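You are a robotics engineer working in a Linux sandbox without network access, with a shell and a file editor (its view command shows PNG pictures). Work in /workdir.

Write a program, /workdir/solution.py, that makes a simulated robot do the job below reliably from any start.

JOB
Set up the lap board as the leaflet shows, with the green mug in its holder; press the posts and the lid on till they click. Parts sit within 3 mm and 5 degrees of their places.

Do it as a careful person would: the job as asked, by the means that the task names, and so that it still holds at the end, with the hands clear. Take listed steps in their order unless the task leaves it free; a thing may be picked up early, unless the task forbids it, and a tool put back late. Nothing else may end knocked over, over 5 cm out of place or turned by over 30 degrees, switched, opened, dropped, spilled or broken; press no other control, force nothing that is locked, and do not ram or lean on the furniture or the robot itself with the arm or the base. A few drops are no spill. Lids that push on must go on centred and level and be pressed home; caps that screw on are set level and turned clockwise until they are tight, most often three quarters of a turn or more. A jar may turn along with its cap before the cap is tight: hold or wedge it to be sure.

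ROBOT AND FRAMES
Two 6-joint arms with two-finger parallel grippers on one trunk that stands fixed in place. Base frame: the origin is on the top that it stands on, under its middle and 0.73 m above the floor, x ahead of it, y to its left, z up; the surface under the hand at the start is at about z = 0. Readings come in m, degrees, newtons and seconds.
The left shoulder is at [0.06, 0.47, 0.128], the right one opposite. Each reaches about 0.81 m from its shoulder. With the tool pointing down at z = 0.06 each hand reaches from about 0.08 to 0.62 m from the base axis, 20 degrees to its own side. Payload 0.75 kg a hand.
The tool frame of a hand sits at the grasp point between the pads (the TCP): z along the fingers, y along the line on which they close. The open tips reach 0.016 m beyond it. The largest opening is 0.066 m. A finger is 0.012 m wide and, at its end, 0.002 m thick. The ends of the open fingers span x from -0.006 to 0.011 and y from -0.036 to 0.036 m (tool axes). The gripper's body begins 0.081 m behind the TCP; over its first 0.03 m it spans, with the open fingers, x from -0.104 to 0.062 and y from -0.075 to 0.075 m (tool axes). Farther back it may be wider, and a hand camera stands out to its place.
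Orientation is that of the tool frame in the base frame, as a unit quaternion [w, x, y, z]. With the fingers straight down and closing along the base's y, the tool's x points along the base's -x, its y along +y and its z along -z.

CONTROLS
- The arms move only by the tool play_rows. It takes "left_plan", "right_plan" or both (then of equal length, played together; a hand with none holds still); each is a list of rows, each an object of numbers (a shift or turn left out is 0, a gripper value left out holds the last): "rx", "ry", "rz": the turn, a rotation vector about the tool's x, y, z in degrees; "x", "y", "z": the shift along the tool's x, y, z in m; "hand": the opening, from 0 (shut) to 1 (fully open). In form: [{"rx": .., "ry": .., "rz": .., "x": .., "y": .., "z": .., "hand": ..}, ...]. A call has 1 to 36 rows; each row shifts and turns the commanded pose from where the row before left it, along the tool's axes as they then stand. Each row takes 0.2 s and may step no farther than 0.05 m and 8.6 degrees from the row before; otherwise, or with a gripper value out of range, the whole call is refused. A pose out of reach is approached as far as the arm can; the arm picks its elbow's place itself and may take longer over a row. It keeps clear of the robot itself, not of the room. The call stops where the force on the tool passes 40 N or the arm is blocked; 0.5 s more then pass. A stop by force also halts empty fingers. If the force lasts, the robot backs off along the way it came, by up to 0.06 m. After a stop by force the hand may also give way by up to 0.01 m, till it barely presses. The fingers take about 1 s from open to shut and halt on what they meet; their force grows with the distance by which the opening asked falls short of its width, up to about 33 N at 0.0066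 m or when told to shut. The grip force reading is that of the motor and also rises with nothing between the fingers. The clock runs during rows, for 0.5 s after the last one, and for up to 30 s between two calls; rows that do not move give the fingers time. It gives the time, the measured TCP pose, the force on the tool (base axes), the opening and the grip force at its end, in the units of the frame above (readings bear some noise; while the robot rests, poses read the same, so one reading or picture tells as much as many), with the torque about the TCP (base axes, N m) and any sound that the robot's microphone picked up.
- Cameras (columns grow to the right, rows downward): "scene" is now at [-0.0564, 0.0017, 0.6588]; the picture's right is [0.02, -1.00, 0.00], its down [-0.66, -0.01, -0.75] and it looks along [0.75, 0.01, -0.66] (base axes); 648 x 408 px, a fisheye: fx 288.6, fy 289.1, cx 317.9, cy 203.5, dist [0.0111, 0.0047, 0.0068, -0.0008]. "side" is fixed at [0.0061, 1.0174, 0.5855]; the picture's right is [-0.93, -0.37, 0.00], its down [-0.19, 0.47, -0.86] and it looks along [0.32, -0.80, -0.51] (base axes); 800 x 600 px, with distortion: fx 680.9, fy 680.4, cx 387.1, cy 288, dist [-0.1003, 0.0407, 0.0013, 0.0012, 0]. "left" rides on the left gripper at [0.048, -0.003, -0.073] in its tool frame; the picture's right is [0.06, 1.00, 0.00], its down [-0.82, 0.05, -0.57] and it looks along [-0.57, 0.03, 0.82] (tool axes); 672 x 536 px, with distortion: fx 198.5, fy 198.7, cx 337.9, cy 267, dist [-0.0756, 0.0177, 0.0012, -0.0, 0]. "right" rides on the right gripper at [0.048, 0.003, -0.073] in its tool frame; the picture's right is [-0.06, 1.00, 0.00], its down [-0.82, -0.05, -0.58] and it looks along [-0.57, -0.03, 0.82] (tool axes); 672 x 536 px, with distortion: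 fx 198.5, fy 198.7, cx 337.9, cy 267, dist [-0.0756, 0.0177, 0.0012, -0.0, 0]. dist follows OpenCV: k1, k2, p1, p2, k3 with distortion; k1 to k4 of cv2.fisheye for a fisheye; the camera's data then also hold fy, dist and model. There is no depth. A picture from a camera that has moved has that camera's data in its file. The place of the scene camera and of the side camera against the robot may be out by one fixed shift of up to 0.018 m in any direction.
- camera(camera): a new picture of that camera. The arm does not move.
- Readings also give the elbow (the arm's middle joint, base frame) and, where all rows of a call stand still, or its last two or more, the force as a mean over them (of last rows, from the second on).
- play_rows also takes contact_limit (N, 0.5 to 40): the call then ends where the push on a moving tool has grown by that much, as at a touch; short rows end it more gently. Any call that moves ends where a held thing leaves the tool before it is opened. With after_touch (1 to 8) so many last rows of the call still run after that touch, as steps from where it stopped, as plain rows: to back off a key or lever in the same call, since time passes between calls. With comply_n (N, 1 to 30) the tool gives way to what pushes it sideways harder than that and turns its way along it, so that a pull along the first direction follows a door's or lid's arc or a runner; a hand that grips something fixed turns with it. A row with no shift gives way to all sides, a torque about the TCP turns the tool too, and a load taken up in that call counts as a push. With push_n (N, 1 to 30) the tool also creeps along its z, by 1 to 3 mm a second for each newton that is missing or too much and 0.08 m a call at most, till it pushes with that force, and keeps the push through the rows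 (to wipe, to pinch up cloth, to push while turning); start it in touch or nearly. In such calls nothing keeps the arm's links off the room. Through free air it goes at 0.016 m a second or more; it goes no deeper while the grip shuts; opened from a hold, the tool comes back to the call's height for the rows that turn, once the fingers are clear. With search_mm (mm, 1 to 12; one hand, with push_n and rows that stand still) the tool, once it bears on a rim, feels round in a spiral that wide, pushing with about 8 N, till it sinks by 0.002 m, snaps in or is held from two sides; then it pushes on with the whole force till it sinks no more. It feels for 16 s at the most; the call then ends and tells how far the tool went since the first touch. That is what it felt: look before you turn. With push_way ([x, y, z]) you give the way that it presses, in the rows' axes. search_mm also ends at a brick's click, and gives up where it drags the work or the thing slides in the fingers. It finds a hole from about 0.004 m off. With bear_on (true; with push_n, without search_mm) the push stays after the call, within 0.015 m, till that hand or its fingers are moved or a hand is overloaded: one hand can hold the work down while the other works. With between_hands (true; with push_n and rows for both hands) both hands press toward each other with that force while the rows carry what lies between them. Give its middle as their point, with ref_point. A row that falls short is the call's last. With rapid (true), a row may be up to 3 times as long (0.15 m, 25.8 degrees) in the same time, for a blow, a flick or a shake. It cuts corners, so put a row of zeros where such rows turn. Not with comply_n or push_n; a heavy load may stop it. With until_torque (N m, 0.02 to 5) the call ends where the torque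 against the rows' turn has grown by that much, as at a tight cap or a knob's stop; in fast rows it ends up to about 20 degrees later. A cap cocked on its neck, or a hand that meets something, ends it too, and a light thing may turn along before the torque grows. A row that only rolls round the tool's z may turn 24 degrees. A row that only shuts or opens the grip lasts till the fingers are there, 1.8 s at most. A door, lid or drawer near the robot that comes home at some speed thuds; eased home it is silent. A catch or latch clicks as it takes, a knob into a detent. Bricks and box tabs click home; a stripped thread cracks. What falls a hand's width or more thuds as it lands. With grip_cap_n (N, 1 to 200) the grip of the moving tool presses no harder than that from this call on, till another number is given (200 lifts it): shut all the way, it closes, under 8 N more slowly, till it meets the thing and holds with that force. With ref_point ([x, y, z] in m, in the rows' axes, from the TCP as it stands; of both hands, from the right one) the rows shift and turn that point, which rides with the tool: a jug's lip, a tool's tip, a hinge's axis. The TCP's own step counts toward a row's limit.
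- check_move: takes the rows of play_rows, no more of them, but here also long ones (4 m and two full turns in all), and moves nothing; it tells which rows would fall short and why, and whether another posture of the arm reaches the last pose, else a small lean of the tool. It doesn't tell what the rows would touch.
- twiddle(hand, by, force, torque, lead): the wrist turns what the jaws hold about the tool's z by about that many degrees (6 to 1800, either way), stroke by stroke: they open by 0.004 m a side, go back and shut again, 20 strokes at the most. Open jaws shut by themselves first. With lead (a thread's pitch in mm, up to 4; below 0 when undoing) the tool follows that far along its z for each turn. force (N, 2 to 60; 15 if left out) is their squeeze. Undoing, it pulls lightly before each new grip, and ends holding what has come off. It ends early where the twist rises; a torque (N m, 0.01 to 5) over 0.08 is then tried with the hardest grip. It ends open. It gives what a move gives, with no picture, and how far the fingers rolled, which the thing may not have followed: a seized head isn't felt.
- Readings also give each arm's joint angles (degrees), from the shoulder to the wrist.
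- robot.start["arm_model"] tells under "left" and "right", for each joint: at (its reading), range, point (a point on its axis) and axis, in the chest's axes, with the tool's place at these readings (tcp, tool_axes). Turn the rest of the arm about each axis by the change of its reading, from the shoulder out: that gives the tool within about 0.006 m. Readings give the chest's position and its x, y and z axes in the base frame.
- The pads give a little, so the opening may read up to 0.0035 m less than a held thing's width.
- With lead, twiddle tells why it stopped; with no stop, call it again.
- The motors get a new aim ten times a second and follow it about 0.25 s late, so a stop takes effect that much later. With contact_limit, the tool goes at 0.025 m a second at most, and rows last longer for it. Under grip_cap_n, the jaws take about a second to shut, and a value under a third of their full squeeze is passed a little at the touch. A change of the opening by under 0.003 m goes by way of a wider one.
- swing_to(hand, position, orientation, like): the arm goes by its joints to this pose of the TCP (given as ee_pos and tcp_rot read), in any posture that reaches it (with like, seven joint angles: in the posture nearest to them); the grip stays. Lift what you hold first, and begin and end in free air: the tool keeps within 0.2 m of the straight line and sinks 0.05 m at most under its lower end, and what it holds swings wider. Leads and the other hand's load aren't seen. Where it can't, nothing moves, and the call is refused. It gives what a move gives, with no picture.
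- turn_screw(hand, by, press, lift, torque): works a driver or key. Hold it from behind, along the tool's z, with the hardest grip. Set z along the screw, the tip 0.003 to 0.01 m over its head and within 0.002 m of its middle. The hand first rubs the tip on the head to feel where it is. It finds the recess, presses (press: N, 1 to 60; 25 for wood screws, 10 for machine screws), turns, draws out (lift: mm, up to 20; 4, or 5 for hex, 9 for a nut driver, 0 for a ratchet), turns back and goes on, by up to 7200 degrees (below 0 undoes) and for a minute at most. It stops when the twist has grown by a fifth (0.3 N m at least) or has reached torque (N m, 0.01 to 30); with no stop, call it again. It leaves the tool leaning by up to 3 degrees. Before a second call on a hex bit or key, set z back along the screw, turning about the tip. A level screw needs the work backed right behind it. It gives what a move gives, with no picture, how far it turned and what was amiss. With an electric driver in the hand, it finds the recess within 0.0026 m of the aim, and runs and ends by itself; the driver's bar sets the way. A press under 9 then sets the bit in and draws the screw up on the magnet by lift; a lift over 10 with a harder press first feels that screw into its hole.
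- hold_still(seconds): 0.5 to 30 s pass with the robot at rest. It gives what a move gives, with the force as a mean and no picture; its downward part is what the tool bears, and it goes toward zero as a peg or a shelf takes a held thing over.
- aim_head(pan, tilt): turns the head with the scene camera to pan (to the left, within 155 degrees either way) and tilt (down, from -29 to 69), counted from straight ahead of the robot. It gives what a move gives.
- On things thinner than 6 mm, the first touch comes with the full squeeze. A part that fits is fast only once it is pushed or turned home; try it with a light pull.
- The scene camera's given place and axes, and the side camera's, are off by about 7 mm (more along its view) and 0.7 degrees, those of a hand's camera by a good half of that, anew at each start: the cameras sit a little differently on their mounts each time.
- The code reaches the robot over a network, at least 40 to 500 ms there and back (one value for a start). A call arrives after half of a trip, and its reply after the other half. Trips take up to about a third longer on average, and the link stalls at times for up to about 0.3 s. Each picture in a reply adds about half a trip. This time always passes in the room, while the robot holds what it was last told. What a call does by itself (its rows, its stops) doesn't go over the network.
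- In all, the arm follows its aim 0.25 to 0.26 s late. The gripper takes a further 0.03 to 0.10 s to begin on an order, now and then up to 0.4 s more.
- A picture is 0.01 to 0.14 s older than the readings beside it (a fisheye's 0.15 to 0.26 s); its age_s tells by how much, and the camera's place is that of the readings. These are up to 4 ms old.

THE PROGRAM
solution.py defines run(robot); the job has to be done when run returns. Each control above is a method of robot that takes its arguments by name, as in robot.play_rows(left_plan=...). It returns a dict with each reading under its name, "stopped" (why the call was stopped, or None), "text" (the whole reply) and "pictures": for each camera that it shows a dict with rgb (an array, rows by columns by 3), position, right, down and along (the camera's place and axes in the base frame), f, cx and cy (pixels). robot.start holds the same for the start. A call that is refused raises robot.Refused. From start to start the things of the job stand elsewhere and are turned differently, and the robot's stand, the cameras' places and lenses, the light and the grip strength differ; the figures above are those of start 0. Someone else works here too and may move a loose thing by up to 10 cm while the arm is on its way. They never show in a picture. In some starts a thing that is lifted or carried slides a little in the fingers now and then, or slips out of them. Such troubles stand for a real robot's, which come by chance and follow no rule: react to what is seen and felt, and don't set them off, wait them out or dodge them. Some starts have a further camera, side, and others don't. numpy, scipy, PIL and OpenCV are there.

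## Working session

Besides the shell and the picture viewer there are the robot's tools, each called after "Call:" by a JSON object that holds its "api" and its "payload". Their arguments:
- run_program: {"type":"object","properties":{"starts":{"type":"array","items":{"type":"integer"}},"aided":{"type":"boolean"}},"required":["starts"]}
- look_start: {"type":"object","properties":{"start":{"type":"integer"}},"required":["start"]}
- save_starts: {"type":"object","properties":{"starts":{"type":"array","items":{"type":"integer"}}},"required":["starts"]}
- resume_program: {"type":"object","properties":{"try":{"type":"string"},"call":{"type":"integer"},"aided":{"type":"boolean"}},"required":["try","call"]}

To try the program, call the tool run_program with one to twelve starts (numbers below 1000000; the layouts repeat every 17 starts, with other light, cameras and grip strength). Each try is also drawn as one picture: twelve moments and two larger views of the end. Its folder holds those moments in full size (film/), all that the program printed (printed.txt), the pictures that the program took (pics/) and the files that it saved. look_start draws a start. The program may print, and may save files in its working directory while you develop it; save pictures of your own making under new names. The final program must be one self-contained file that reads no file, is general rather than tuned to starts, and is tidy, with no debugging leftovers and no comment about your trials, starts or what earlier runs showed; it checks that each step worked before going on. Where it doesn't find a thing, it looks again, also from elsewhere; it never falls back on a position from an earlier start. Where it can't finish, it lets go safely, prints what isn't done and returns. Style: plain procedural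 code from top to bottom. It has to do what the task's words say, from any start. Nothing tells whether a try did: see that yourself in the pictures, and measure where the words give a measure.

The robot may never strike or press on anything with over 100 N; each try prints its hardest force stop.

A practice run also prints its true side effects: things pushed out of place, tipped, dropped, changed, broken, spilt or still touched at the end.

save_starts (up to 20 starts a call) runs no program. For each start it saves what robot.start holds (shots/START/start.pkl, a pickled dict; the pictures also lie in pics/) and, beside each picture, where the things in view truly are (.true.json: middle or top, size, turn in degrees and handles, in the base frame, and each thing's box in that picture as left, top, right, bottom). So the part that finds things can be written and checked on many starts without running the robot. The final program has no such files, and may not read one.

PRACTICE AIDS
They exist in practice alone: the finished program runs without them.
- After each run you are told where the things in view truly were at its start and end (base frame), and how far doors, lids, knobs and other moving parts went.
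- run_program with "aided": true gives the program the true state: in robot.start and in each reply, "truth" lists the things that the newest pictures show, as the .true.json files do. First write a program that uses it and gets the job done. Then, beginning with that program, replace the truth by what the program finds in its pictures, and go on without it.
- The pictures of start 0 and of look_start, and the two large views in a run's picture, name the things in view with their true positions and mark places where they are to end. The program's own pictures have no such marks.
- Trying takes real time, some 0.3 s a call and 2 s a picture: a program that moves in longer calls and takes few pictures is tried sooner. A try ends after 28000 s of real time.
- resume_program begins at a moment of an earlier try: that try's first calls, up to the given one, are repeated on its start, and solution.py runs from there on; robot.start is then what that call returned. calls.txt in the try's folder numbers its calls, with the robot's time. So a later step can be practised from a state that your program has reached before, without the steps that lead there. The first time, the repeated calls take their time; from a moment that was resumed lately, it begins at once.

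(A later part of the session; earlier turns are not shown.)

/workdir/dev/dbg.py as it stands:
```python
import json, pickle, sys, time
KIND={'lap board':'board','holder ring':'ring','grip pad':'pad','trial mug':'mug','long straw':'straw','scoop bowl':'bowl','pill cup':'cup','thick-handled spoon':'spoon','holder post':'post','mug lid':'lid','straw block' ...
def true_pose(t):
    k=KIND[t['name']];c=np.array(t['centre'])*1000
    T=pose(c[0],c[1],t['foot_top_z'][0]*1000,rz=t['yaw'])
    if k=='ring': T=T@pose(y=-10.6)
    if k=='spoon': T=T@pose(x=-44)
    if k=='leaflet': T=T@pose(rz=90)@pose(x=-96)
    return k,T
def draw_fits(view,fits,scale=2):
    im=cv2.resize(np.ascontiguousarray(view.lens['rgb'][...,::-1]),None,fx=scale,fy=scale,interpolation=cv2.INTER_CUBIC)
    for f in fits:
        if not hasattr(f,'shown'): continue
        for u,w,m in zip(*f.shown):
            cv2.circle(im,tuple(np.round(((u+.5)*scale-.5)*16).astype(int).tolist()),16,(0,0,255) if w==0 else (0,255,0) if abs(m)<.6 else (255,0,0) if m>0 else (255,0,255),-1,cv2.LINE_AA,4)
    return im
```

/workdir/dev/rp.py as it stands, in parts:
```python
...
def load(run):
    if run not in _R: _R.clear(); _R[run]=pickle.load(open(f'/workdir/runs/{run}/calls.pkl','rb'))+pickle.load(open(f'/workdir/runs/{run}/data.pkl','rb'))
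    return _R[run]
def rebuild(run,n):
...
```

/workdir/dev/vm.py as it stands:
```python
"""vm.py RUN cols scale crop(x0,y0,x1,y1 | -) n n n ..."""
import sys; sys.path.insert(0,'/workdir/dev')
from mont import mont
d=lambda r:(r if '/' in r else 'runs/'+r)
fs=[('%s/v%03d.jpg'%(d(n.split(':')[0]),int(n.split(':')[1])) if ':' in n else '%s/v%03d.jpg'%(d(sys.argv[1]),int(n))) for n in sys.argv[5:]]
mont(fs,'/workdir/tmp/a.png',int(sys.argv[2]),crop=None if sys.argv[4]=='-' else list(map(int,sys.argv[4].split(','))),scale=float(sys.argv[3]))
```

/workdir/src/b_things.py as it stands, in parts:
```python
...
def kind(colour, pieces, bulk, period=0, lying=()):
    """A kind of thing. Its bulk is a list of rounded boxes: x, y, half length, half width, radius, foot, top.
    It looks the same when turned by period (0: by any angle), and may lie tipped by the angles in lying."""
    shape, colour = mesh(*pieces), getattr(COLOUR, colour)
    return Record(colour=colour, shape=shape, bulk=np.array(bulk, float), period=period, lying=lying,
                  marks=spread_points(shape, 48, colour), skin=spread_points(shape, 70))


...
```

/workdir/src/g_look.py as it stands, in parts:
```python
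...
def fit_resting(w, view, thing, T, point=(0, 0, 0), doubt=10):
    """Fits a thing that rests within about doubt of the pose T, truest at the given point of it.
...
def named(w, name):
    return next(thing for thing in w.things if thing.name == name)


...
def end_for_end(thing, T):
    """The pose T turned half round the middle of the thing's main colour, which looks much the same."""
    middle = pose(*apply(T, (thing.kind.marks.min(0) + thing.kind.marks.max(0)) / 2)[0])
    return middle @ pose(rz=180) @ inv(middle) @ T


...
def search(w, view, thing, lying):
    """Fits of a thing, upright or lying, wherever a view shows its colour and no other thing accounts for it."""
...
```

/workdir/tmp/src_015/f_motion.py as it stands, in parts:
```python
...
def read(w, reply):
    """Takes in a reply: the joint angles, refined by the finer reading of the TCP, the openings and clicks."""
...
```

```bash
cd /workdir && grep -n "spoon" runs/017_start119/log.txt | cut -c1-220 | head -150; cat dev/an.py
```

```text
19:[9 13]   search spoon (False,) share 1.00 [ 282. -208.   -0.    0.    0.  178.] n 65 ERR [ 9.9  0.8 -1. ] yaw 0.0 tilt 0.0/0 z [0.0, 0.025] 0.6s
129:[51 96]   search spoon (False,) share 1.00 [ 272. -213.    0.    0.    0.  178.] n 64 ERR [-0.2 -4.4 -1. ] yaw 0.0 tilt 0.0/0 z [0.0, 0.025] 0.6s
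204:[87 148]   fit spoon share 1.00 n 64 moved [ 0.1 -0.  -0.2  0.   0.  -0. ] ERR [-0.1 -4.4 -1.2] yaw -0.0 tilt 0.0/0 z [0.0, 0.025]
266:[115 190]   fit spoon share 1.00 n 64 moved [ 0.1 -0.  -0.2  0.   0.  -0.1] ERR [-0.1 -4.4 -1.2] yaw -0.0 tilt 0.0/0 z [0.0, 0.025]
328:[144 232]   fit spoon share 1.00 n 64 moved [ 0.1 -0.1 -0.2  0.   0.  -0. ] ERR [-0.1 -4.4 -1.2] yaw -0.0 tilt 0.0/0 z [0.0, 0.025]
393:[176 275]   fit spoon share 1.00 n 64 moved [ 0.  -0.  -0.2  0.   0.  -0. ] ERR [-0.2 -4.4 -1.2] yaw 0.0 tilt 0.0/0 z [0.0, 0.025]
459:[207 319]   fit spoon share 1.00 n 64 moved [ 0.1 -0.  -0.2 -0.   0.  -0. ] ERR [-0.1 -4.4 -1.2] yaw -0.0 tilt 0.0/0 z [0.0, 0.025]
471:[211 326]   fit spoon share 0.97 n 95 moved [ 0.4  1.  -0.   0.  -0.  -0.2] ERR [ 0.2 -3.3 -1. ] yaw -0.2 tilt 0.0/0 z [0.0, 0.025]
551:[256 380]   fit spoon share 1.00 n 64 moved [-0.4 -1.  -0.2  0.   0.   0.2] ERR [-0.2 -4.4 -1.2] yaw 0.0 tilt 0.0/0 z [0.0, 0.025]
561:[260 387]   fit spoon share 0.91 n 86 moved [ 3.   2.2 -0.1 -0.  -0.1 -0.5] ERR [ 3.3 -0.7 -1.2] yaw -0.6 tilt 0.1/0 z [0.0, 0.025]
623:[293 430]   fit spoon share 0.99 n 64 moved [-3.3 -3.2 -0.4  0.   0.   0.6] ERR [-0.  -4.4 -1.4] yaw -0.0 tilt 0.0/0 z [0.0, 0.025]
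634:[297 435]   fit spoon share 1.00 n 44 moved [-1.8 -0.2 -0.4  0.   0.   0.5] ERR [ 1.5 -1.3 -1.4] yaw -0.1 tilt 0.0/0 z [0.0, 0.025]
706:[337 489]   fit spoon share 1.00 n 64 moved [-1.6 -3.  -0.2  0.   0.   0.2] ERR [-0.1 -4.4 -1.2] yaw 0.0 tilt 0.0/0 z [0.0, 0.025]
779:[373 537]   fit spoon share 1.00 n 64 moved [-1.6 -3.  -0.2  0.   0.   0.2] ERR [-0.2 -4.4 -1.2] yaw 0.0 tilt 0.0/0 z [0.0, 0.025]
856:[408 581]   fit spoon share 1.00 n 64 moved [-1.6 -3.  -0.2  0.   0.   0.1] ERR [-0.1 -4.4 -1.2] yaw -0.0 tilt 0.0/0 z [0.0, 0.025]
860:[408 581] RELAY spoon
861:[408 581] PICK right spoon
862:[408 581] APPROACH right spoon
864:[409 613]    plan right spoon cost 1.2 tilt 0 [10.  0. 17.]
868:[412 617]   fit spoon share 0.00 n 102 moved [ 0.  0.  0.  0.  0. -0.] ERR [ 29.4 -74.3  -1. ] yaw 1.9 tilt 0.0/0 z [0.0, 0.025]
869:[412 617]   search spoon (False,) share 0.96 [ 245. -140.    0.    0.    0.   -4.] n 116 ERR [90.8 -8.8 -1. ] yaw 180.0 tilt 0.0/0 z [0.0, 0.025] 0.7s
870:[412 617]    plan right spoon cost 1.5 tilt 0 [10.  0. 17.]
873:[415 625]   fit spoon share 0.90 n 102 moved [-0.4 -0.1 -0.7  0.  -0.1 -0. ] ERR [90.4 -8.9 -1.6] yaw 179.9 tilt 0.1/0 z [0.0, 0.025]
878:[419 629]   fit spoon share 0.91 n 106 moved [-0.3 -0.1 -0.5  0.   0.   0. ] ERR [90.1 -9.  -1.5] yaw 179.9 tilt 0.1/0 z [0.0, 0.025]
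884:[424 635]   fit spoon share 0.89 n 88 moved [-0.3 -0.5  0.1 -0.1 -0.5 -0.6] ERR [90.6 -7.7 -0.1] yaw 179.4 tilt 0.5/0 z [0.049, 0.074]
885:[424 635]   fit spoon share 0.89 n 87 moved [-0.5 -0.5  0.1  0.4 -0.5 -0.5] ERR [90.4 -7.7 -0.3] yaw 179.4 tilt 0.7/0 z [0.049, 0.074]
889:[427 641]   fit spoon share 0.89 n 86 moved [0.2 0.1 0.  0.2 4.7 0.2] ERR [ 16.3 -90.1   9. ] yaw 179.7 tilt 4.9/5 z [0.006, 0.047]
890:[427 641]   fit spoon share 0.86 n 87 moved [-0.4  0.   1.2  0.2  4.6  0.2] ERR [ 16.3 -89.5   7.8] yaw 179.7 tilt 4.8/5 z [0.006, 0.047]
893:[430 644]   fit spoon share 0.89 n 86 moved [ 0.  -0.   0.   0.1 -0.  -0. ] ERR [ 18.6 -89.5   1.2] yaw 179.5 tilt 0.3/1 z [0.018, 0.043]
894:[430 644]   fit spoon share 0.87 n 86 moved [-0.5 -0.1  1.   0.2 -0.2 -0. ] ERR [ 18.5 -88.9   0.1] yaw 179.5 tilt 0.3/1 z [0.018, 0.043]
898:[433 646]   fit spoon share 0.87 n 87 moved [-0.1 -0.   0.   0.   0.1 -0.1] ERR [ 18.3 -89.8   1.1] yaw 179.3 tilt 0.2/0 z [0.006, 0.032]
899:[433 646]   fit spoon share 0.87 n 86 moved [-0.4 -0.   1.1  0.2 -0.2  0. ] ERR [ 18.2 -89.4  -0.1] yaw 179.3 tilt 0.2/0 z [0.006, 0.032]
926:[444 660]   fit spoon share 0.90 n 77 moved [-1.6 -1.6 -1.   0.   0.  -0.1] ERR [ 15.1 -91.3  -0.5] yaw 179.8 tilt 0.2/0 z [0.0, 0.025]
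930:[444 660] PICK left spoon
931:[444 660] APPROACH left spoon
933:[445 662]    plan left spoon cost 6.2 tilt 15 [-20.   0.  17.]
936:[448 670]   fit spoon share 0.90 n 136 moved [-0.5  0.6 -0.9  0.1  0.  -0.1] ERR [ 16.3 -89.2  -0.5] yaw 179.9 tilt 0.1/0 z [0.0, 0.025]
944:[455 677]   fit spoon share 0.88 n 146 moved [-0.  -0.2 -0.4 -0.1 -0.   0.1] ERR [ 16.4 -89.4   0.2] yaw 179.9 tilt 0.3/0 z [0.0, 0.025]
950:[460 683]   fit spoon share 0.87 n 118 moved [ 0.4  0.6 -0.   0.  -0.   0. ] ERR [ 17.1 -89.4   0.3] yaw 179.8 tilt 0.3/1 z [0.045, 0.072]
951:[460 683]   fit spoon share 0.87 n 118 moved [ 0.4  0.6  0.  -0.  -0.   0.1] ERR [ 17.1 -89.4   0.4] yaw 179.8 tilt 0.4/1 z [0.045, 0.072]
955:[464 695]   fit spoon share 0.88 n 115 moved [ 0.2  0.  -0.  -0.1 -0.1  0.1] ERR [-87.2  -5.2  -0.1] yaw 179.1 tilt 0.3/0 z [0.045, 0.072]
956:[464 695]   fit spoon share 0.86 n 113 moved [ 0.3  0.  -0.2 -0.2 -0.1  0.1] ERR [-87.   -5.2   0.1] yaw 179.1 tilt 0.3/0 z [0.045, 0.072]
963:[469 700]   fit spoon share 0.82 n 94 moved [ 0.   0.  -0.   0.2  1.4 -0.3] ERR [-86.4  -4.6  -2.6] yaw -180.0 tilt 1.7/2 z [0.03, 0.062]
964:[469 700]   fit spoon share 0.83 n 93 moved [ 0.1 -0.  -0.1  0.3  1.4 -0.2] ERR [-86.3  -4.6  -2.5] yaw -180.0 tilt 1.8/2 z [0.03, 0.062]
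976:[477 708]   fit spoon share 0.81 n 85 moved [-0.4  0.1 -0.   0.4  1.7 -0.5] ERR [-87.   -5.   -1.5] yaw 179.8 tilt 1.3/1 z [0.018, 0.048]
977:[477 708]   fit spoon share 0.80 n 79 moved [-0.1  0.1 -0.7  0.5  1.8 -0.2] ERR [-86.6  -5.   -1.3] yaw 179.8 tilt 1.4/1 z [0.018, 0.048]
982:[479 711] INSPECT left spoon board
985:[481 713]   fit spoon share 0.57 n 81 moved [ 1.2  0.1  0.2  0.  -0.2 -1.7] ERR [-87.5  -5.1  -2.6] yaw 178.2 tilt 0.2/1 z [0.018, 0.048]
986:[481 713]    misfit spoon [1.3 0.2 1.7]
1002:[484 720]   fit spoon share 0.76 n 29 moved [ 2.1  1.7  0.5 -0.  -0.  -0.8] ERR [-85.3  -4.1  -2.5] yaw 179.1 tilt 0.0/1 z [0.018, 0.048]
# anomalies per run: repeated picks/seats, troubles, weak held fits, high forces
import re,sys,glob,numpy as np,collections,subprocess
for d in sorted(sum([glob.glob(f'/workdir/runs/{p}*') for p in sys.argv[1:]],[])):
    L=open(d+'/log.txt').read().splitlines(); C=collections.Counter(); cur=''; notes=[]; F=(0,0,''); long=[]
    for l in L:
        n=(re.match(r'\[(\d+)',l) or [0,0])[1]
        m=re.search(r'\] PICK (\w+) (\w+)',l)
        if m: cur=m[2]; C['pick',cur]+=1
        if '] SEAT' in l: C['seat',cur]+=1
        if ' plan ' in l: C['plan',cur]+=1
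        for k in('RELAY','HUNT','IS_FAST','LET_GO','REFUSED','Traceback','thud','INJECTED'):
            if k in l: notes.append('%s@%s'%(k,n))
        m=re.search(r'TROUBLE (\w+) (.*)',l)
        if m and (not notes or m[2][:40] not in notes[-1]): notes.append('[%s]@%s'%(m[2][:60],n))
        m=re.search(r' move .* F \[(.*?)\]',l)
        if m: F=max(F,(round(float(np.linalg.norm(np.array(m[1].split(),float)))),n,cur))
        m=re.search(r'settle (\d+)',l)
        if m and int(m[1])>=9: notes.append('settle%s@%s'%(m[1],n))
    ex=['%s %s x%d'%(*k,v) for k,v in C.items() if v>(3 if k[1]=='post' else 1)]
    print(subprocess.run(['python','/workdir/dev/score.py',d.split('/')[-1]],capture_output=True,text=True).stdout.strip().split(' spoon [')[0],'F',F); 
    if ex or notes: print('      ',', '.join(ex),*notes)
```

```bash
cd /workdir && export OMP_NUM_THREADS=1 OPENBLAS_NUM_THREADS=1 && sed -i "s/n=(re.match(r'\\\\\[(\\\\d+)',l) or \[0,0\])\[1\]/n=(re.match(r'\\\\[(\\\\d+)',l) or ['0','0'])[1]/; s/F=(0,0,'')/F=(0,'0','')/" dev/an.py && python dev/an.py 017_start121 017_start122; python dev/vm.py 017_start119 2 0.6 - 412 415 419 481; cat dev/rp.py; cat tmp/t34.py
```

```text
017_start121 pad 0.5 mug 0.9 straw 1.8 bowl 0.1 cup 1.6 spoon 0.4 lid 0.9 posts(3) 0.4 F (9, '339', 'straw')
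       pick ring x2, plan ring x2, pick spoon x2, plan spoon x2, seat spoon x2 [stopped in row 8 (left hand): the held thing left the tool; ]@199 RELAY@442
017_start122 pad 0.5 mug 2.1 straw 1.1 bowl 0.9 cup 1.0 spoon 0.9 lid 2.1 posts(3) 0.4 F (9, '154', 'post')
"""Helpers to rebuild the views of a run: exec this file."""
import sys,pickle,glob; sys.path.insert(0,'/workdir/dev')
for f in sorted(glob.glob('/workdir/src/*.py')): exec(compile(open(f).read(),f,'exec'))
exec(open('/workdir/dev/dbg.py').read())
np.set_printoptions(suppress=True, linewidth=220, precision=2)
_R={}
def load(run):
    if run not in _R: _R.clear(); _R[run]=pickle.load(open(f'/workdir/runs/{run}/calls.pkl','rb'))+pickle.load(open(f'/workdir/runs/{run}/data.pkl','rb'))
    return _R[run]
def rebuild(run,n):
    start,calls,moves,views=load(run); v=next(v for v in views if v['n']==n)
    w=Record(things=[Record(name=k,kind=KINDS[k],T=T,on=None,goal=NOWHERE,missed=NOWHERE) for k,T in v['things']],arms=[Record(**{'stand':pose(),'failures':[],**a}) for a in v['arms']])
    arm=next((a for a in w.arms if a.name==v['arm']),None)
    for a in w.arms:
        if a.held: a.held=min([t for t in w.things if t.name==a.held],key=lambda t:norm(t.T[:3,3]-tool(a)[:3,3]))
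    p=dict(calls[n-1][2]['pictures'][v['arm'] or 'scene']); p['rgb']=cv2.imdecode(p['rgb'],1)
    balls=[np.concatenate(e) for e in zip(*[arm_balls(o,joints(o),o.opening) for o in w.arms if o is not arm])]
    view=make_view(p,v['T'],balls,arm)
    return w,arm,view,v
exec(open('dev/rp.py').read())
ims=[]
for a in sys.argv[1:]:
    nm,run,n=a.split(':'); n=int(n)
    w,arm,view,v=rebuild(run,n)
    name,T,about,spread,reach,fT,share=[f for f in v['fits'] if f[0]==nm][0]
    th=arm.held if arm and arm.held and arm.held.name==name else min([t for t in w.things if t.name==name],key=lambda t:norm(t.T[:3,3]-T[:3,3]))
    if arm and arm.held: arm.held.T=tool(arm)@arm.hold
    f=fit_thing(w,view,th,T,about,spread,reach)
    im=cv2.resize(np.ascontiguousarray(view.lens['rgb'][...,::-1]),None,fx=2,fy=2,interpolation=cv2.INTER_CUBIC)
    for u,wt,m in zip(*view.shown): cv2.circle(im,tuple(np.round(((u+.5)*2-.5)*16).astype(int).tolist()),34,(0,0,255) if wt==0 else (0,255,0) if abs(m)<1.2 else (255,0,0) if m>0 else (255,0,255),-1,cv2.LINE_AA,4)
    im=cv2.resize(im[0:900,150:1200],None,fx=.55,fy=.55,interpolation=cv2.INTER_AREA); cv2.putText(im,'%s %.2f'%(a,f.share),(5,20),0,.6,(0,255,255),1); ims.append(im)
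while len(ims)%3: ims.append(ims[0]*0)
cv2.imwrite('tmp/a.png',np.vstack([np.hstack(ims[i:i+3]) for i in range(0,len(ims),3)]))
```

View /workdir/tmp/a.png

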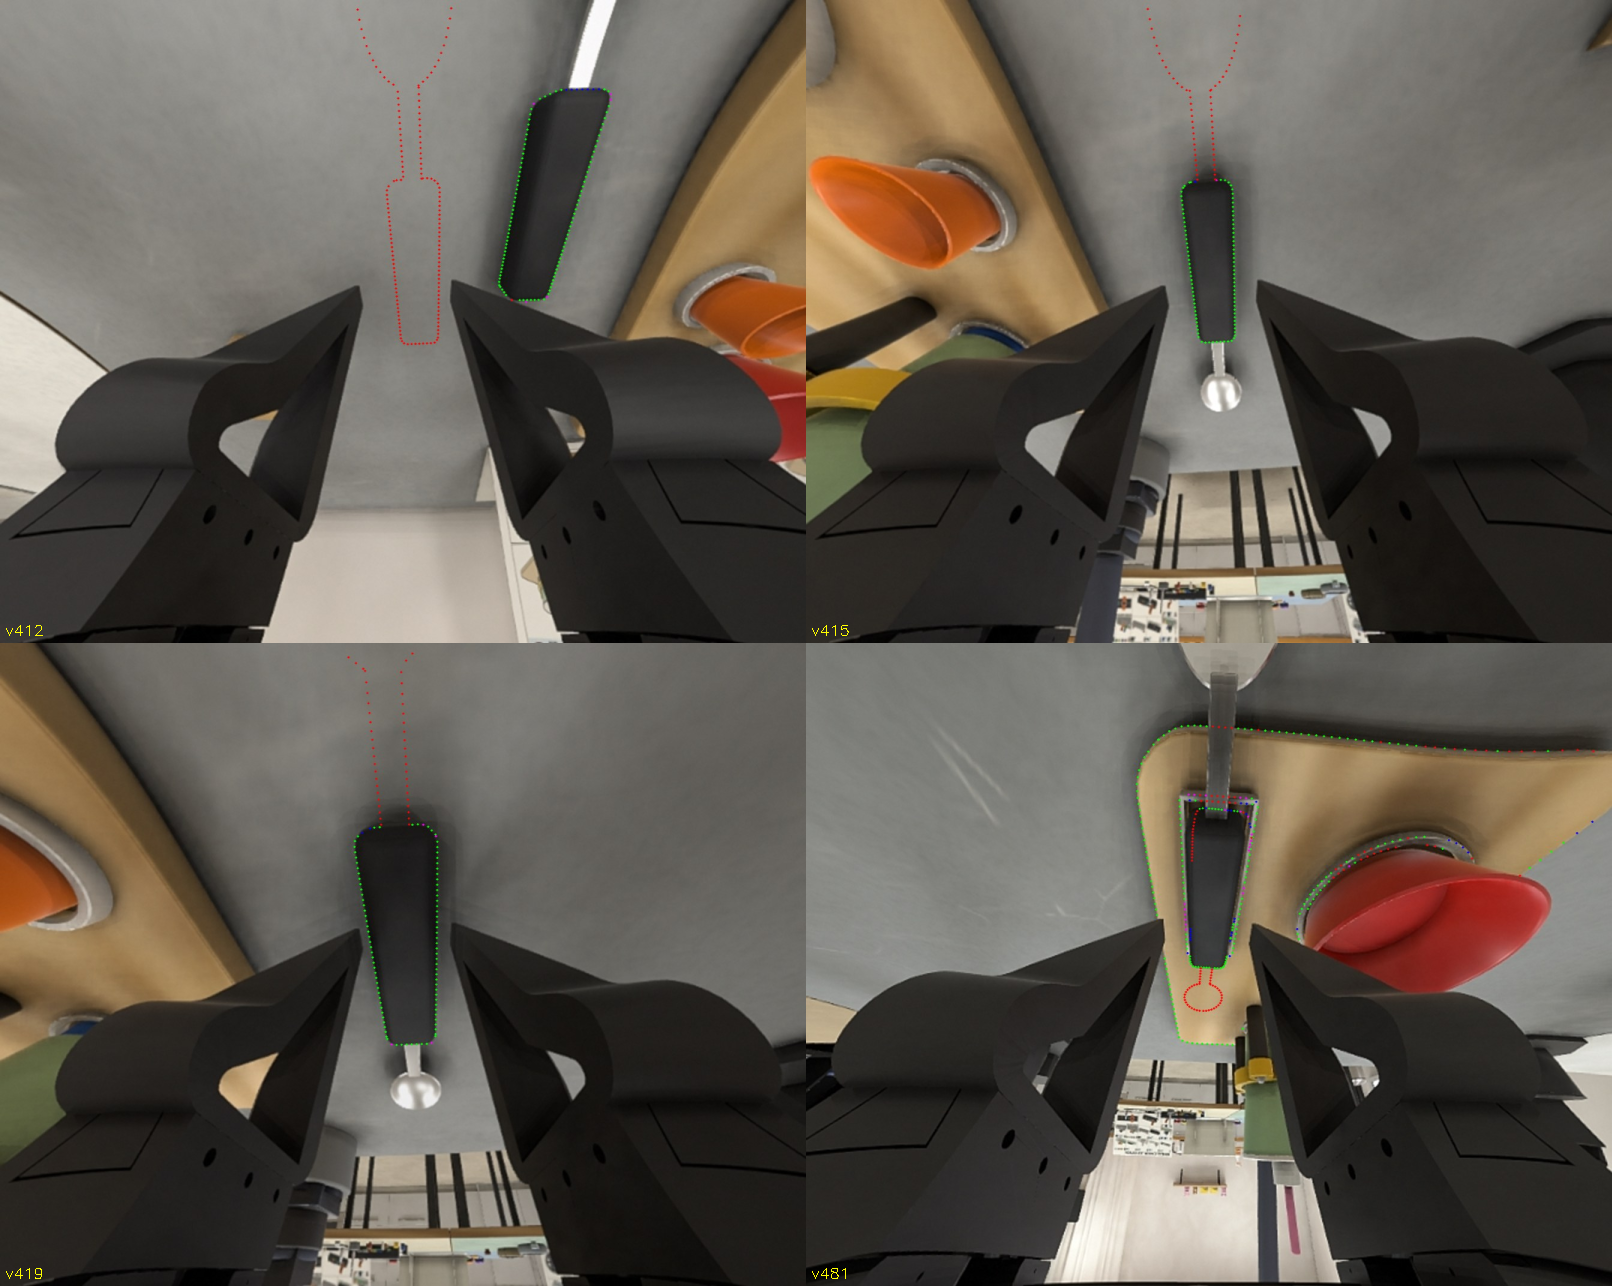

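```bash
cd /workdir && export OMP_NUM_THREADS=1 OPENBLAS_NUM_THREADS=1 && cat dev/dbg.py | head -60; ls runs | tr '\n' ' '; cat > tmp/t39.py <<'E'
exec(open('dev/rp.py').read())
import os,re
out=[]
for run in sorted(os.listdir('runs')):
    if not any(run.startswith(p) for p in sys.argv[2:]) or not os.path.exists(f'runs/{run}/data.pkl'): continue
    start,calls,moves,views=load(run)
    L=open(f'runs/{run}/log.txt').read().splitlines()
    for v in views:
        fs=[f for f in v['fits'] if f[0]=='spoon']
        if not fs: continue
        ls=[l for l in L if l.startswith('[%d '%v['n']) and ' spoon ' in l and 'yaw' in l]
        if not ls: continue
        f=max(fs,key=lambda f:f[6])
        if f[6]<0.5: continue
        yaw=float(re.search(r'yaw (\S+)',ls[-1])[1])
        w,arm,view,_=rebuild(run,v['n'])
        th=named(w,'spoon')
        if arm and arm.held: continue
        if not arm and v['n']>60 and v is not views[-1]: continue
        T=f[5]
        if abs(yaw)>90: T=end_for_end(th,T)
        r=[]
        for TT in (T,end_for_end(th,T)):
            fit=fit_resting(w,view,th,TT,th.kind.marks.mean(0))
            r.append((fit.score,fit.share,fit.count))
        out.append((r[0][0]-r[1][0],run,v['n'],v['arm'],np.round(r,2).tolist()))
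out.sort(key=lambda o:o[0])
print(len(out),np.percentile([o[0] for o in out],[0,1,5,25,50,75]))
for o in out[:int(sys.argv[1])]: print('%.3f'%o[0],*o[1:])
E
time python tmp/t39.py 40 017 016 014 013
```

```text
import json, pickle, sys, time
KIND={'lap board':'board','holder ring':'ring','grip pad':'pad','trial mug':'mug','long straw':'straw','scoop bowl':'bowl','pill cup':'cup','thick-handled spoon':'spoon','holder post':'post','mug lid':'lid','straw block':'block','leaflet':'leaflet'}
def true_pose(t):
    k=KIND[t['name']];c=np.array(t['centre'])*1000
    T=pose(c[0],c[1],t['foot_top_z'][0]*1000,rz=t['yaw'])
    if k=='ring': T=T@pose(y=-10.6)
    if k=='spoon': T=T@pose(x=-44)
    if k=='leaflet': T=T@pose(rz=90)@pose(x=-96)
    return k,T
def draw_fits(view,fits,scale=2):
    im=cv2.resize(np.ascontiguousarray(view.lens['rgb'][...,::-1]),None,fx=scale,fy=scale,interpolation=cv2.INTER_CUBIC)
    for f in fits:
        if not hasattr(f,'shown'): continue
        for u,w,m in zip(*f.shown):
            cv2.circle(im,tuple(np.round(((u+.5)*scale-.5)*16).astype(int).tolist()),16,(0,0,255) if w==0 else (0,255,0) if abs(m)<.6 else (255,0,0) if m>0 else (255,0,255),-1,cv2.LINE_AA,4)
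    return im
002_start4 003_start4 004_start4 005_start0 005_start12 005_start4 006_start0 006_start17 006_start34 007_start0 007_start4 007_start9 008_start0 008_start1 008_start12 008_start13 008_start2 008_start5 009_start1 010_start10 010_start18 010_start19 010_start22 010_start3 010_start6 010_start7 010_start8 011_start11 011_start14 011_start15 011_start16 011_start21 011_start26 011_start29 011_start30 011_start39 011_start51 012_start35 012_start36 012_start37 012_start51 013_start35 013_start40 013_start41 013_start43 013_start51 014_start35 014_start40 014_start43 014_start44 014_start45 015_start102 015_start103 015_start104 015_start105 015_start106 015_start107 015_start108 015_start109 015_start110 015_start111 016_start103 016_start109 016_start111 017_start103 017_start112 017_start113 017_start114 017_start115 017_start116 017_start117 017_start118 017_start119 017_start120 017_start121 017_start122 Traceback (most recent call last):
  File "/workdir/tmp/t39.py", line 9, in <module>
    fs=[f for f in v['fits'] if f[0]=='spoon']
                   ~^^^^^^^^
KeyError: 'fits'

real	0m1.254s
user	0m0.872s
sys	0m0.102s
```

```bash
cd /workdir && export OMP_NUM_THREADS=1 OPENBLAS_NUM_THREADS=1 && sed -i "s/for f in v\['fits'\] if/for f in v.get('fits',[]) if/" tmp/t39.py && time python tmp/t39.py 40 017 016 014 013 012 011 2>&1 | tail -45; cat dev/trace.py
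```

```text
202 [-0.13 -0.1  -0.06  0.01  0.04  0.11]
-0.127 014_start40 94 right [[0.74, 0.83, 65.4], [0.86, 0.98, 58.0]]
-0.103 016_start109 110 right [[0.75, 0.84, 68.85], [0.86, 0.97, 61.0]]
-0.100 011_start16 439 right [[0.73, 0.85, 47.25], [0.83, 0.91, 83.7]]
-0.086 016_start109 107 right [[0.82, 0.9, 84.0], [0.91, 1.0, 79.0]]
-0.085 017_start120 442 right [[0.71, 0.84, 44.85], [0.8, 0.89, 66.15]]
-0.079 016_start103 474 right [[0.77, 0.85, 69.6], [0.84, 0.89, 138.6]]
-0.079 016_start109 55 right [[0.82, 0.91, 71.5], [0.9, 0.99, 82.0]]
-0.078 013_start41 55 right [[0.75, 0.86, 57.5], [0.83, 0.93, 69.0]]
-0.077 012_start36 423 right [[0.56, 0.73, 27.6], [0.64, 0.94, 17.0]]
-0.063 017_start103 448 right [[0.71, 0.85, 41.55], [0.78, 0.88, 58.85]]
-0.063 017_start103 422 right [[0.77, 0.87, 68.15], [0.84, 0.89, 138.6]]
-0.062 017_start120 413 right [[0.78, 0.87, 70.9], [0.85, 0.89, 138.6]]
-0.060 017_start119 260 right [[0.83, 0.91, 86.6], [0.89, 0.96, 106.0]]
-0.043 017_start121 286 right [[0.85, 0.94, 79.9], [0.9, 0.97, 98.0]]
-0.041 011_start11 461 right [[0.65, 0.82, 30.5], [0.69, 0.82, 44.15]]
-0.040 012_start36 381 right [[0.79, 0.86, 87.95], [0.83, 0.9, 102.5]]
-0.039 011_start26 456 right [[0.76, 0.88, 53.6], [0.8, 0.88, 86.7]]
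-0.034 014_start35 497 right [[0.81, 0.91, 68.9], [0.85, 0.9, 137.75]]
-0.034 017_start112 439 right [[0.78, 0.93, 42.3], [0.81, 0.89, 82.3]]
-0.033 014_start35 521 right [[0.69, 0.85, 34.65], [0.72, 0.85, 46.15]]
-0.033 012_start36 353 right [[0.81, 0.87, 94.15], [0.84, 0.91, 99.4]]
-0.031 014_start40 347 right [[0.9, 0.97, 105.6], [0.93, 1.0, 105.15]]
-0.029 016_start111 461 right [[0.78, 0.88, 63.05], [0.81, 0.87, 100.7]]
-0.029 016_start103 508 left [[0.88, 0.94, 116.2], [0.9, 0.97, 107.0]]
-0.025 014_start45 621 right [[0.65, 0.83, 29.9], [0.68, 0.81, 39.3]]
-0.024 016_start103 513 left [[0.9, 0.97, 107.4], [0.92, 1.0, 97.0]]
-0.021 014_start43 489 right [[0.83, 0.92, 72.75], [0.85, 0.9, 141.2]]
-0.020 012_start36 451 right [[0.82, 0.89, 105.9], [0.84, 0.9, 116.7]]
-0.018 011_start29 490 right [[0.83, 0.95, 54.65], [0.84, 0.91, 99.75]]
-0.015 017_start118 439 right [[0.75, 0.89, 43.0], [0.77, 0.86, 67.7]]
-0.015 012_start36 367 right [[0.85, 0.91, 109.05], [0.86, 0.92, 108.3]]
-0.014 011_start15 428 right [[0.85, 0.93, 86.0], [0.86, 0.91, 142.55]]
-0.013 011_start15 459 right [[0.58, 0.7, 39.35], [0.59, 0.69, 46.05]]
-0.012 017_start122 443 right [[0.66, 0.83, 30.6], [0.67, 0.8, 39.85]]
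-0.009 017_start118 416 right [[0.82, 0.92, 67.65], [0.83, 0.88, 141.15]]
-0.006 017_start112 219 right [[0.87, 0.94, 107.8], [0.88, 0.94, 119.45]]
-0.005 017_start121 517 None [[0.64, 0.98, 15.35], [0.65, 0.82, 30.7]]
-0.004 017_start119 455 left [[0.83, 0.9, 93.35], [0.84, 0.88, 146.25]]
-0.003 012_start37 619 right [[0.84, 0.93, 73.75], [0.84, 0.89, 141.45]]
-0.001 012_start36 310 right [[0.83, 0.89, 100.75], [0.83, 0.9, 98.05]]


# ================================================================ tracing (development only)
import json, pickle, sys, time, traceback, os
np.set_printoptions(suppress=True, linewidth=220, precision=2)
_KIND={'lap board':'board','holder ring':'ring','grip pad':'pad','trial mug':'mug','long straw':'straw','scoop bowl':'bowl','pill cup':'cup','thick-handled spoon':'spoon','holder post':'post','mug lid':'lid','straw block':'block','leaflet':'leaflet'}
_D = Record(log=None, calls=[], t=0, view=None, fits=[], truth=[], n=0, moves=[], quiet=0, w=None, dir='.', views=[], draw=True)
def _say(*a):
    print('[%d %.0f]' % (len(_D.calls), _D.t), *a, file=_D.log, flush=True)
class _Robot:
    def __init__(s, robot): s._r = robot; s.start = robot.start; s.Refused = robot.Refused
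    def __getattr__(s, name):
        def call(**k):
            try: r = getattr(s._r, name)(**k)
            except s._r.Refused as e:
                _D.calls.append((name, k, str(e))); _say('REFUSED', name, e); raise
            c = dict(r); c['pictures'] = {n: dict(p, rgb=cv2.imencode('.png', p['rgb'], [cv2.IMWRITE_PNG_COMPRESSION, 1])[1] if _D.dir == '.' else None) for n, p in (r.get('pictures') or {}).items()}
            _D.calls.append((name, k, c)); _D.t = r.get('t', _D.t)
            if name == 'camera': _D.truth = r.get('truth') or []
            else:
                extra = [l for l in r['text'].split('\n') if l and not l.startswith(('t:', 'left', 'right', 'chest', 'head'))]
                if extra or r['stopped']: _say('TEXT', name, r['stopped'], '|'.join(extra)[:400])
            return r
        return call
def _vs_truth(name, T):
    c = apply(T, KINDS[name].shape.corners); m = KINDS[name].shape.corners; m = apply(T, (m.min(0) + m.max(0)) / 2)[0]
    ts = [t for t in _D.truth if _KIND.get(t['name']) == name]
    if not ts: return ''
    t = min(ts, key=lambda t: norm(np.array(t['centre']) * 1000 - m)); p = KINDS[name].period
    yaw = (np.degrees(np.arctan2(T[1, 0], T[0, 0])) - t['yaw'] + p / 2) % p - p / 2 if p else 0
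    return 'ERR %s yaw %.1f tilt %.1f/%s z %s' % ((m - np.array(t['centre']) * 1000).round(1), yaw, angle(T[:3, 2], [0, 0, 1]), t['tilt'], t['foot_top_z'])
def _flush():
    if _D.view is None or not _D.draw: return
    im = cv2.resize(np.ascontiguousarray(_D.view.lens['rgb'][..., ::-1]), None, fx=2, fy=2, interpolation=cv2.INTER_CUBIC)
    for f in _D.fits:
        if hasattr(f, 'shown'):
            for u, wt, m in zip(*f.shown):
                cv2.circle(im, tuple(np.round(((u + .5) * 2 - .5) * 16).astype(int).tolist()), 20, (0, 0, 255) if wt == 0 else (0, 255, 0) if abs(m) < .8 else (255, 0, 0) if m > 0 else (255, 0, 255), -1, cv2.LINE_AA, 4)
    cv2.imwrite('%s/v%03d.jpg' % (_D.dir, _D.n), im, [cv2.IMWRITE_JPEG_QUALITY, 88]); _D.view = None; _D.fits = []
def _wrap(name):
    def deco(f):
        g = globals().get(name)
        if g: globals()[name] = lambda *a, **k: f(g, *a, **k)
    return deco
@_wrap('look')
def _(g, w, arm=None):
    _flush(); v = g(w, arm); _D.view = v; _D.n = len(_D.calls); _say('LOOK', arm.name if arm else 'scene', 'v%03d' % _D.n)
    _D.views.append(dict(n=_D.n, arm=arm and arm.name, T=v.T, truth=_D.truth, arms=[{k: (x.name if k == 'held' and x else x) for k, x in vars(a).items()} for a in w.arms], things=[(t.name, t.T) for t in w.things]))
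    return v
@_wrap('read')
def _(g, w, r): _D.w = w; return g(w, r)
@_wrap('fit_outline')
def _(g, view, shape, T, others, about, spread, reach, *a, **k):
    f = g(view, shape, T, others, about, spread, reach, *a, **k)
    if f.count: f.shown = view.shown
    name = next((n for n, k in KINDS.items() if k.shape is shape), 'fingers')
    if not _D.quiet and T[2, 3] > -999:
        _D.fits.append(f); _say('  fit', name, 'share %.2f n %d' % (f.share, f.count), 'moved', unpose(inv(about) @ f.T @ inv(T) @ about).round(1), _vs_truth(name, f.T) if name in KINDS else '')
        if _D.views: _D.views[-1].setdefault('fits', []).append((name, T, about, spread, reach, f.T, f.share))
    return f
@_wrap('search')
def _(g, w, view, thing, *a, **k):
    _D.quiet += 1; t0 = time.time()
    try: fs = g(w, view, thing, *a, **k)
    finally: _D.quiet -= 1
    f = max(fs, key=lambda f: f.score, default=Record(share=0))
    _D.fits.append(f); _say('  search', thing.name, a, 'share %.2f' % f.share, (str(unpose(f.T).round(0)) + ' n %d ' % f.count + _vs_truth(thing.name, f.T)) if f.share else '', '%.1fs' % (time.time() - t0)); return fs
@_wrap('adjust')
def _(g, w, shots):
    t0 = time.time(); r = g(w, shots)
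    _say('  adjust', *[np.r_[a.offsets, unpose(a.mount @ inv(a.given_mount))] for a in w.arms], unpose(w.scene_error), _vs_truth('board', named(w, 'board').T), '%.1fs' % (time.time() - t0))
    _say('   worst %.1f' % r); return r
@_wrap('misfit')
def _(g, thing, *a): r = g(thing, *a); _say('   misfit', thing.name, r.round(1)); return r
@_wrap('plan_move')
def _(g, w, arm, thing, *a):
    r = g(w, arm, thing, *a)
    if r[1] is not None and sys._getframe(2).f_code.co_name == 'approach': _say('   plan', arm.name, thing.name, 'cost %.1f tilt %.0f' % (r[0], -np.sign(r[1][2, 0]) * angle(r[1][:3, 2], [0, 0, -1])), apply(r[1], PINCH)[0].round())
    return r
@_wrap('follow')
def _(g, w, arm, way, *a, **k):
    q0, b0 = joints(arm), arm.bias; g(w, arm, way, *a, **k)
    _D.moves.append((len(_D.calls), arm.name, q0, np.array(way), joints(arm), arm.command + arm.offsets, b0, a, k))
    _say('    move', arm.name[0], len(way), 'at', apply(tool(arm), PINCH)[0].round(1), 'miss', (apply(tool(arm), PINCH) - apply(tool(arm, way[-1]), PINCH))[0].round(1), (joints(arm) - way[-1]).round(2), 'F', arm.force, 'open %.1f' % arm.opening)
@_wrap('press')
def _(g, w, arm, T, point, forces, *a, **k):
    g(w, arm, T, point, forces, *a, **k); _say('    press', np.round(forces[-1], 1), len(forces), 'miss', (apply(tool(arm), point) - apply(T, point))[0].round(1), unpose(tool(arm) @ inv(T))[3:].round(1), 'F', arm.force, 'open %.1f' % arm.opening, 'clicked', w.clicked)
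@_wrap('settle')
def _(g, w, arm, T, point, *a, **k):
    n = len(_D.calls); r = g(w, arm, T, point, *a, **k); _say('   settle', len(_D.calls) - n, 'miss', (apply(tool(arm), point) - apply(T, point))[0].round(1), unpose(tool(arm) @ inv(T))[3:].round(1), 'bias', arm.bias); return r
@_wrap('set_fingers')
def _(g, w, arm, *a, **k): g(w, arm, *a, **k); _say('   fingers', a, '-> %.1f' % arm.opening, _D.calls[-1][2].get(arm.name + '_grip_force'))
for _n in 'measure_swing centre is_fast pick place seat park survey calibrate find_all relay clear_hand approach release let_go inspect hunt'.split():
    @_wrap(_n)
    def _(g, *a, _n=_n, **k):
        _say(_n.upper(), *[x.name for x in a if hasattr(x, 'name')])
        try: return g(*a, **k)
        except Trouble as e: _say('TROUBLE', _n, e); raise
_DROP = {}
def _slip(w, arm, mode):
    t = arm.held
    if t and not hasattr(t, 'fate'):
        p = _DROP.get(t.name, _DROP.get('all', 0)); t.fate = _D.rng.choice(['lift', 'way'], p=[1 - _DROP.get('way', 0), _DROP.get('way', 0)]) if _D.rng.random() < p else None
    if t and t.fate == mode: t.fate = None; return True
def _open(w, arm):
    a = _D.rng.uniform(0, 7); P = pose(*apply(tool(arm), PINCH)[0]); k = _DROP.get('tilt', 0) * dict(cup=2.2, straw=.7).get(arm.held.name, 1)
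    for a in a + np.arange(7) * bool(k):
        T = pose(z=15) @ P @ pose(rx=k * np.cos(a), ry=k * np.sin(a)) @ inv(P) @ tool(arm); q = solve_joints(arm, T)
        if k and leeway(arm, q) > 0 and clearance(w, arm, q, arm.opening, arm.held) > 10: travel(w, arm, q); break
    _say('INJECTED DROP', arm.held.name, (tool(arm) @ arm.hold)[:3, 3].round()); set_fingers(w, arm, arm.opening + 9); set_fingers(w, arm, 0)
@_wrap('follow')
def _(g, w, arm, way, *a, **k):
    if _DROP and len(way) > 6 and _slip(w, arm, 'lift' if a else 'way'):
        n = int(len(way) * (_D.rng.uniform(.6, .95) if a else _D.rng.uniform(.1, .8))) + 1; n = min(n, len(way) - 1); g(w, arm, way[:n], *a, **k); _open(w, arm); way = way[n:]
    g(w, arm, way, *a, **k)
@_wrap('run')
def _(g, robot):
    _D.log = open(_D.dir + '/log.txt', 'w'); t0 = time.time(); _D.rng = np.random.default_rng(int(robot.start['pictures']['scene']['rgb'].sum()))
    try: g(_Robot(robot))
    except Exception: _say(traceback.format_exc()); print(traceback.format_exc()[-700:])
    _flush(); _say('END real %.0f cpu %.0f' % (time.time() - t0, time.process_time()))
    pickle.dump((robot.start, _D.calls), open(_D.dir + '/calls.pkl', 'wb')); pickle.dump((_D.moves, _D.views), open(_D.dir + '/data.pkl', 'wb'))
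real	0m58.413s
user	0m52.203s
sys	0m1.579s
```

```bash
cd /workdir && export OMP_NUM_THREADS=1 OPENBLAS_NUM_THREADS=1 && python tmp/t34.py spoon:014_start40:94 spoon:016_start109:110 spoon:011_start16:439 spoon:017_start120:442 spoon:016_start103:474 spoon:016_start109:55 spoon:017_start119:260 spoon:016_start103:508 spoon:012_start36:423
```

```text
(no output)
```

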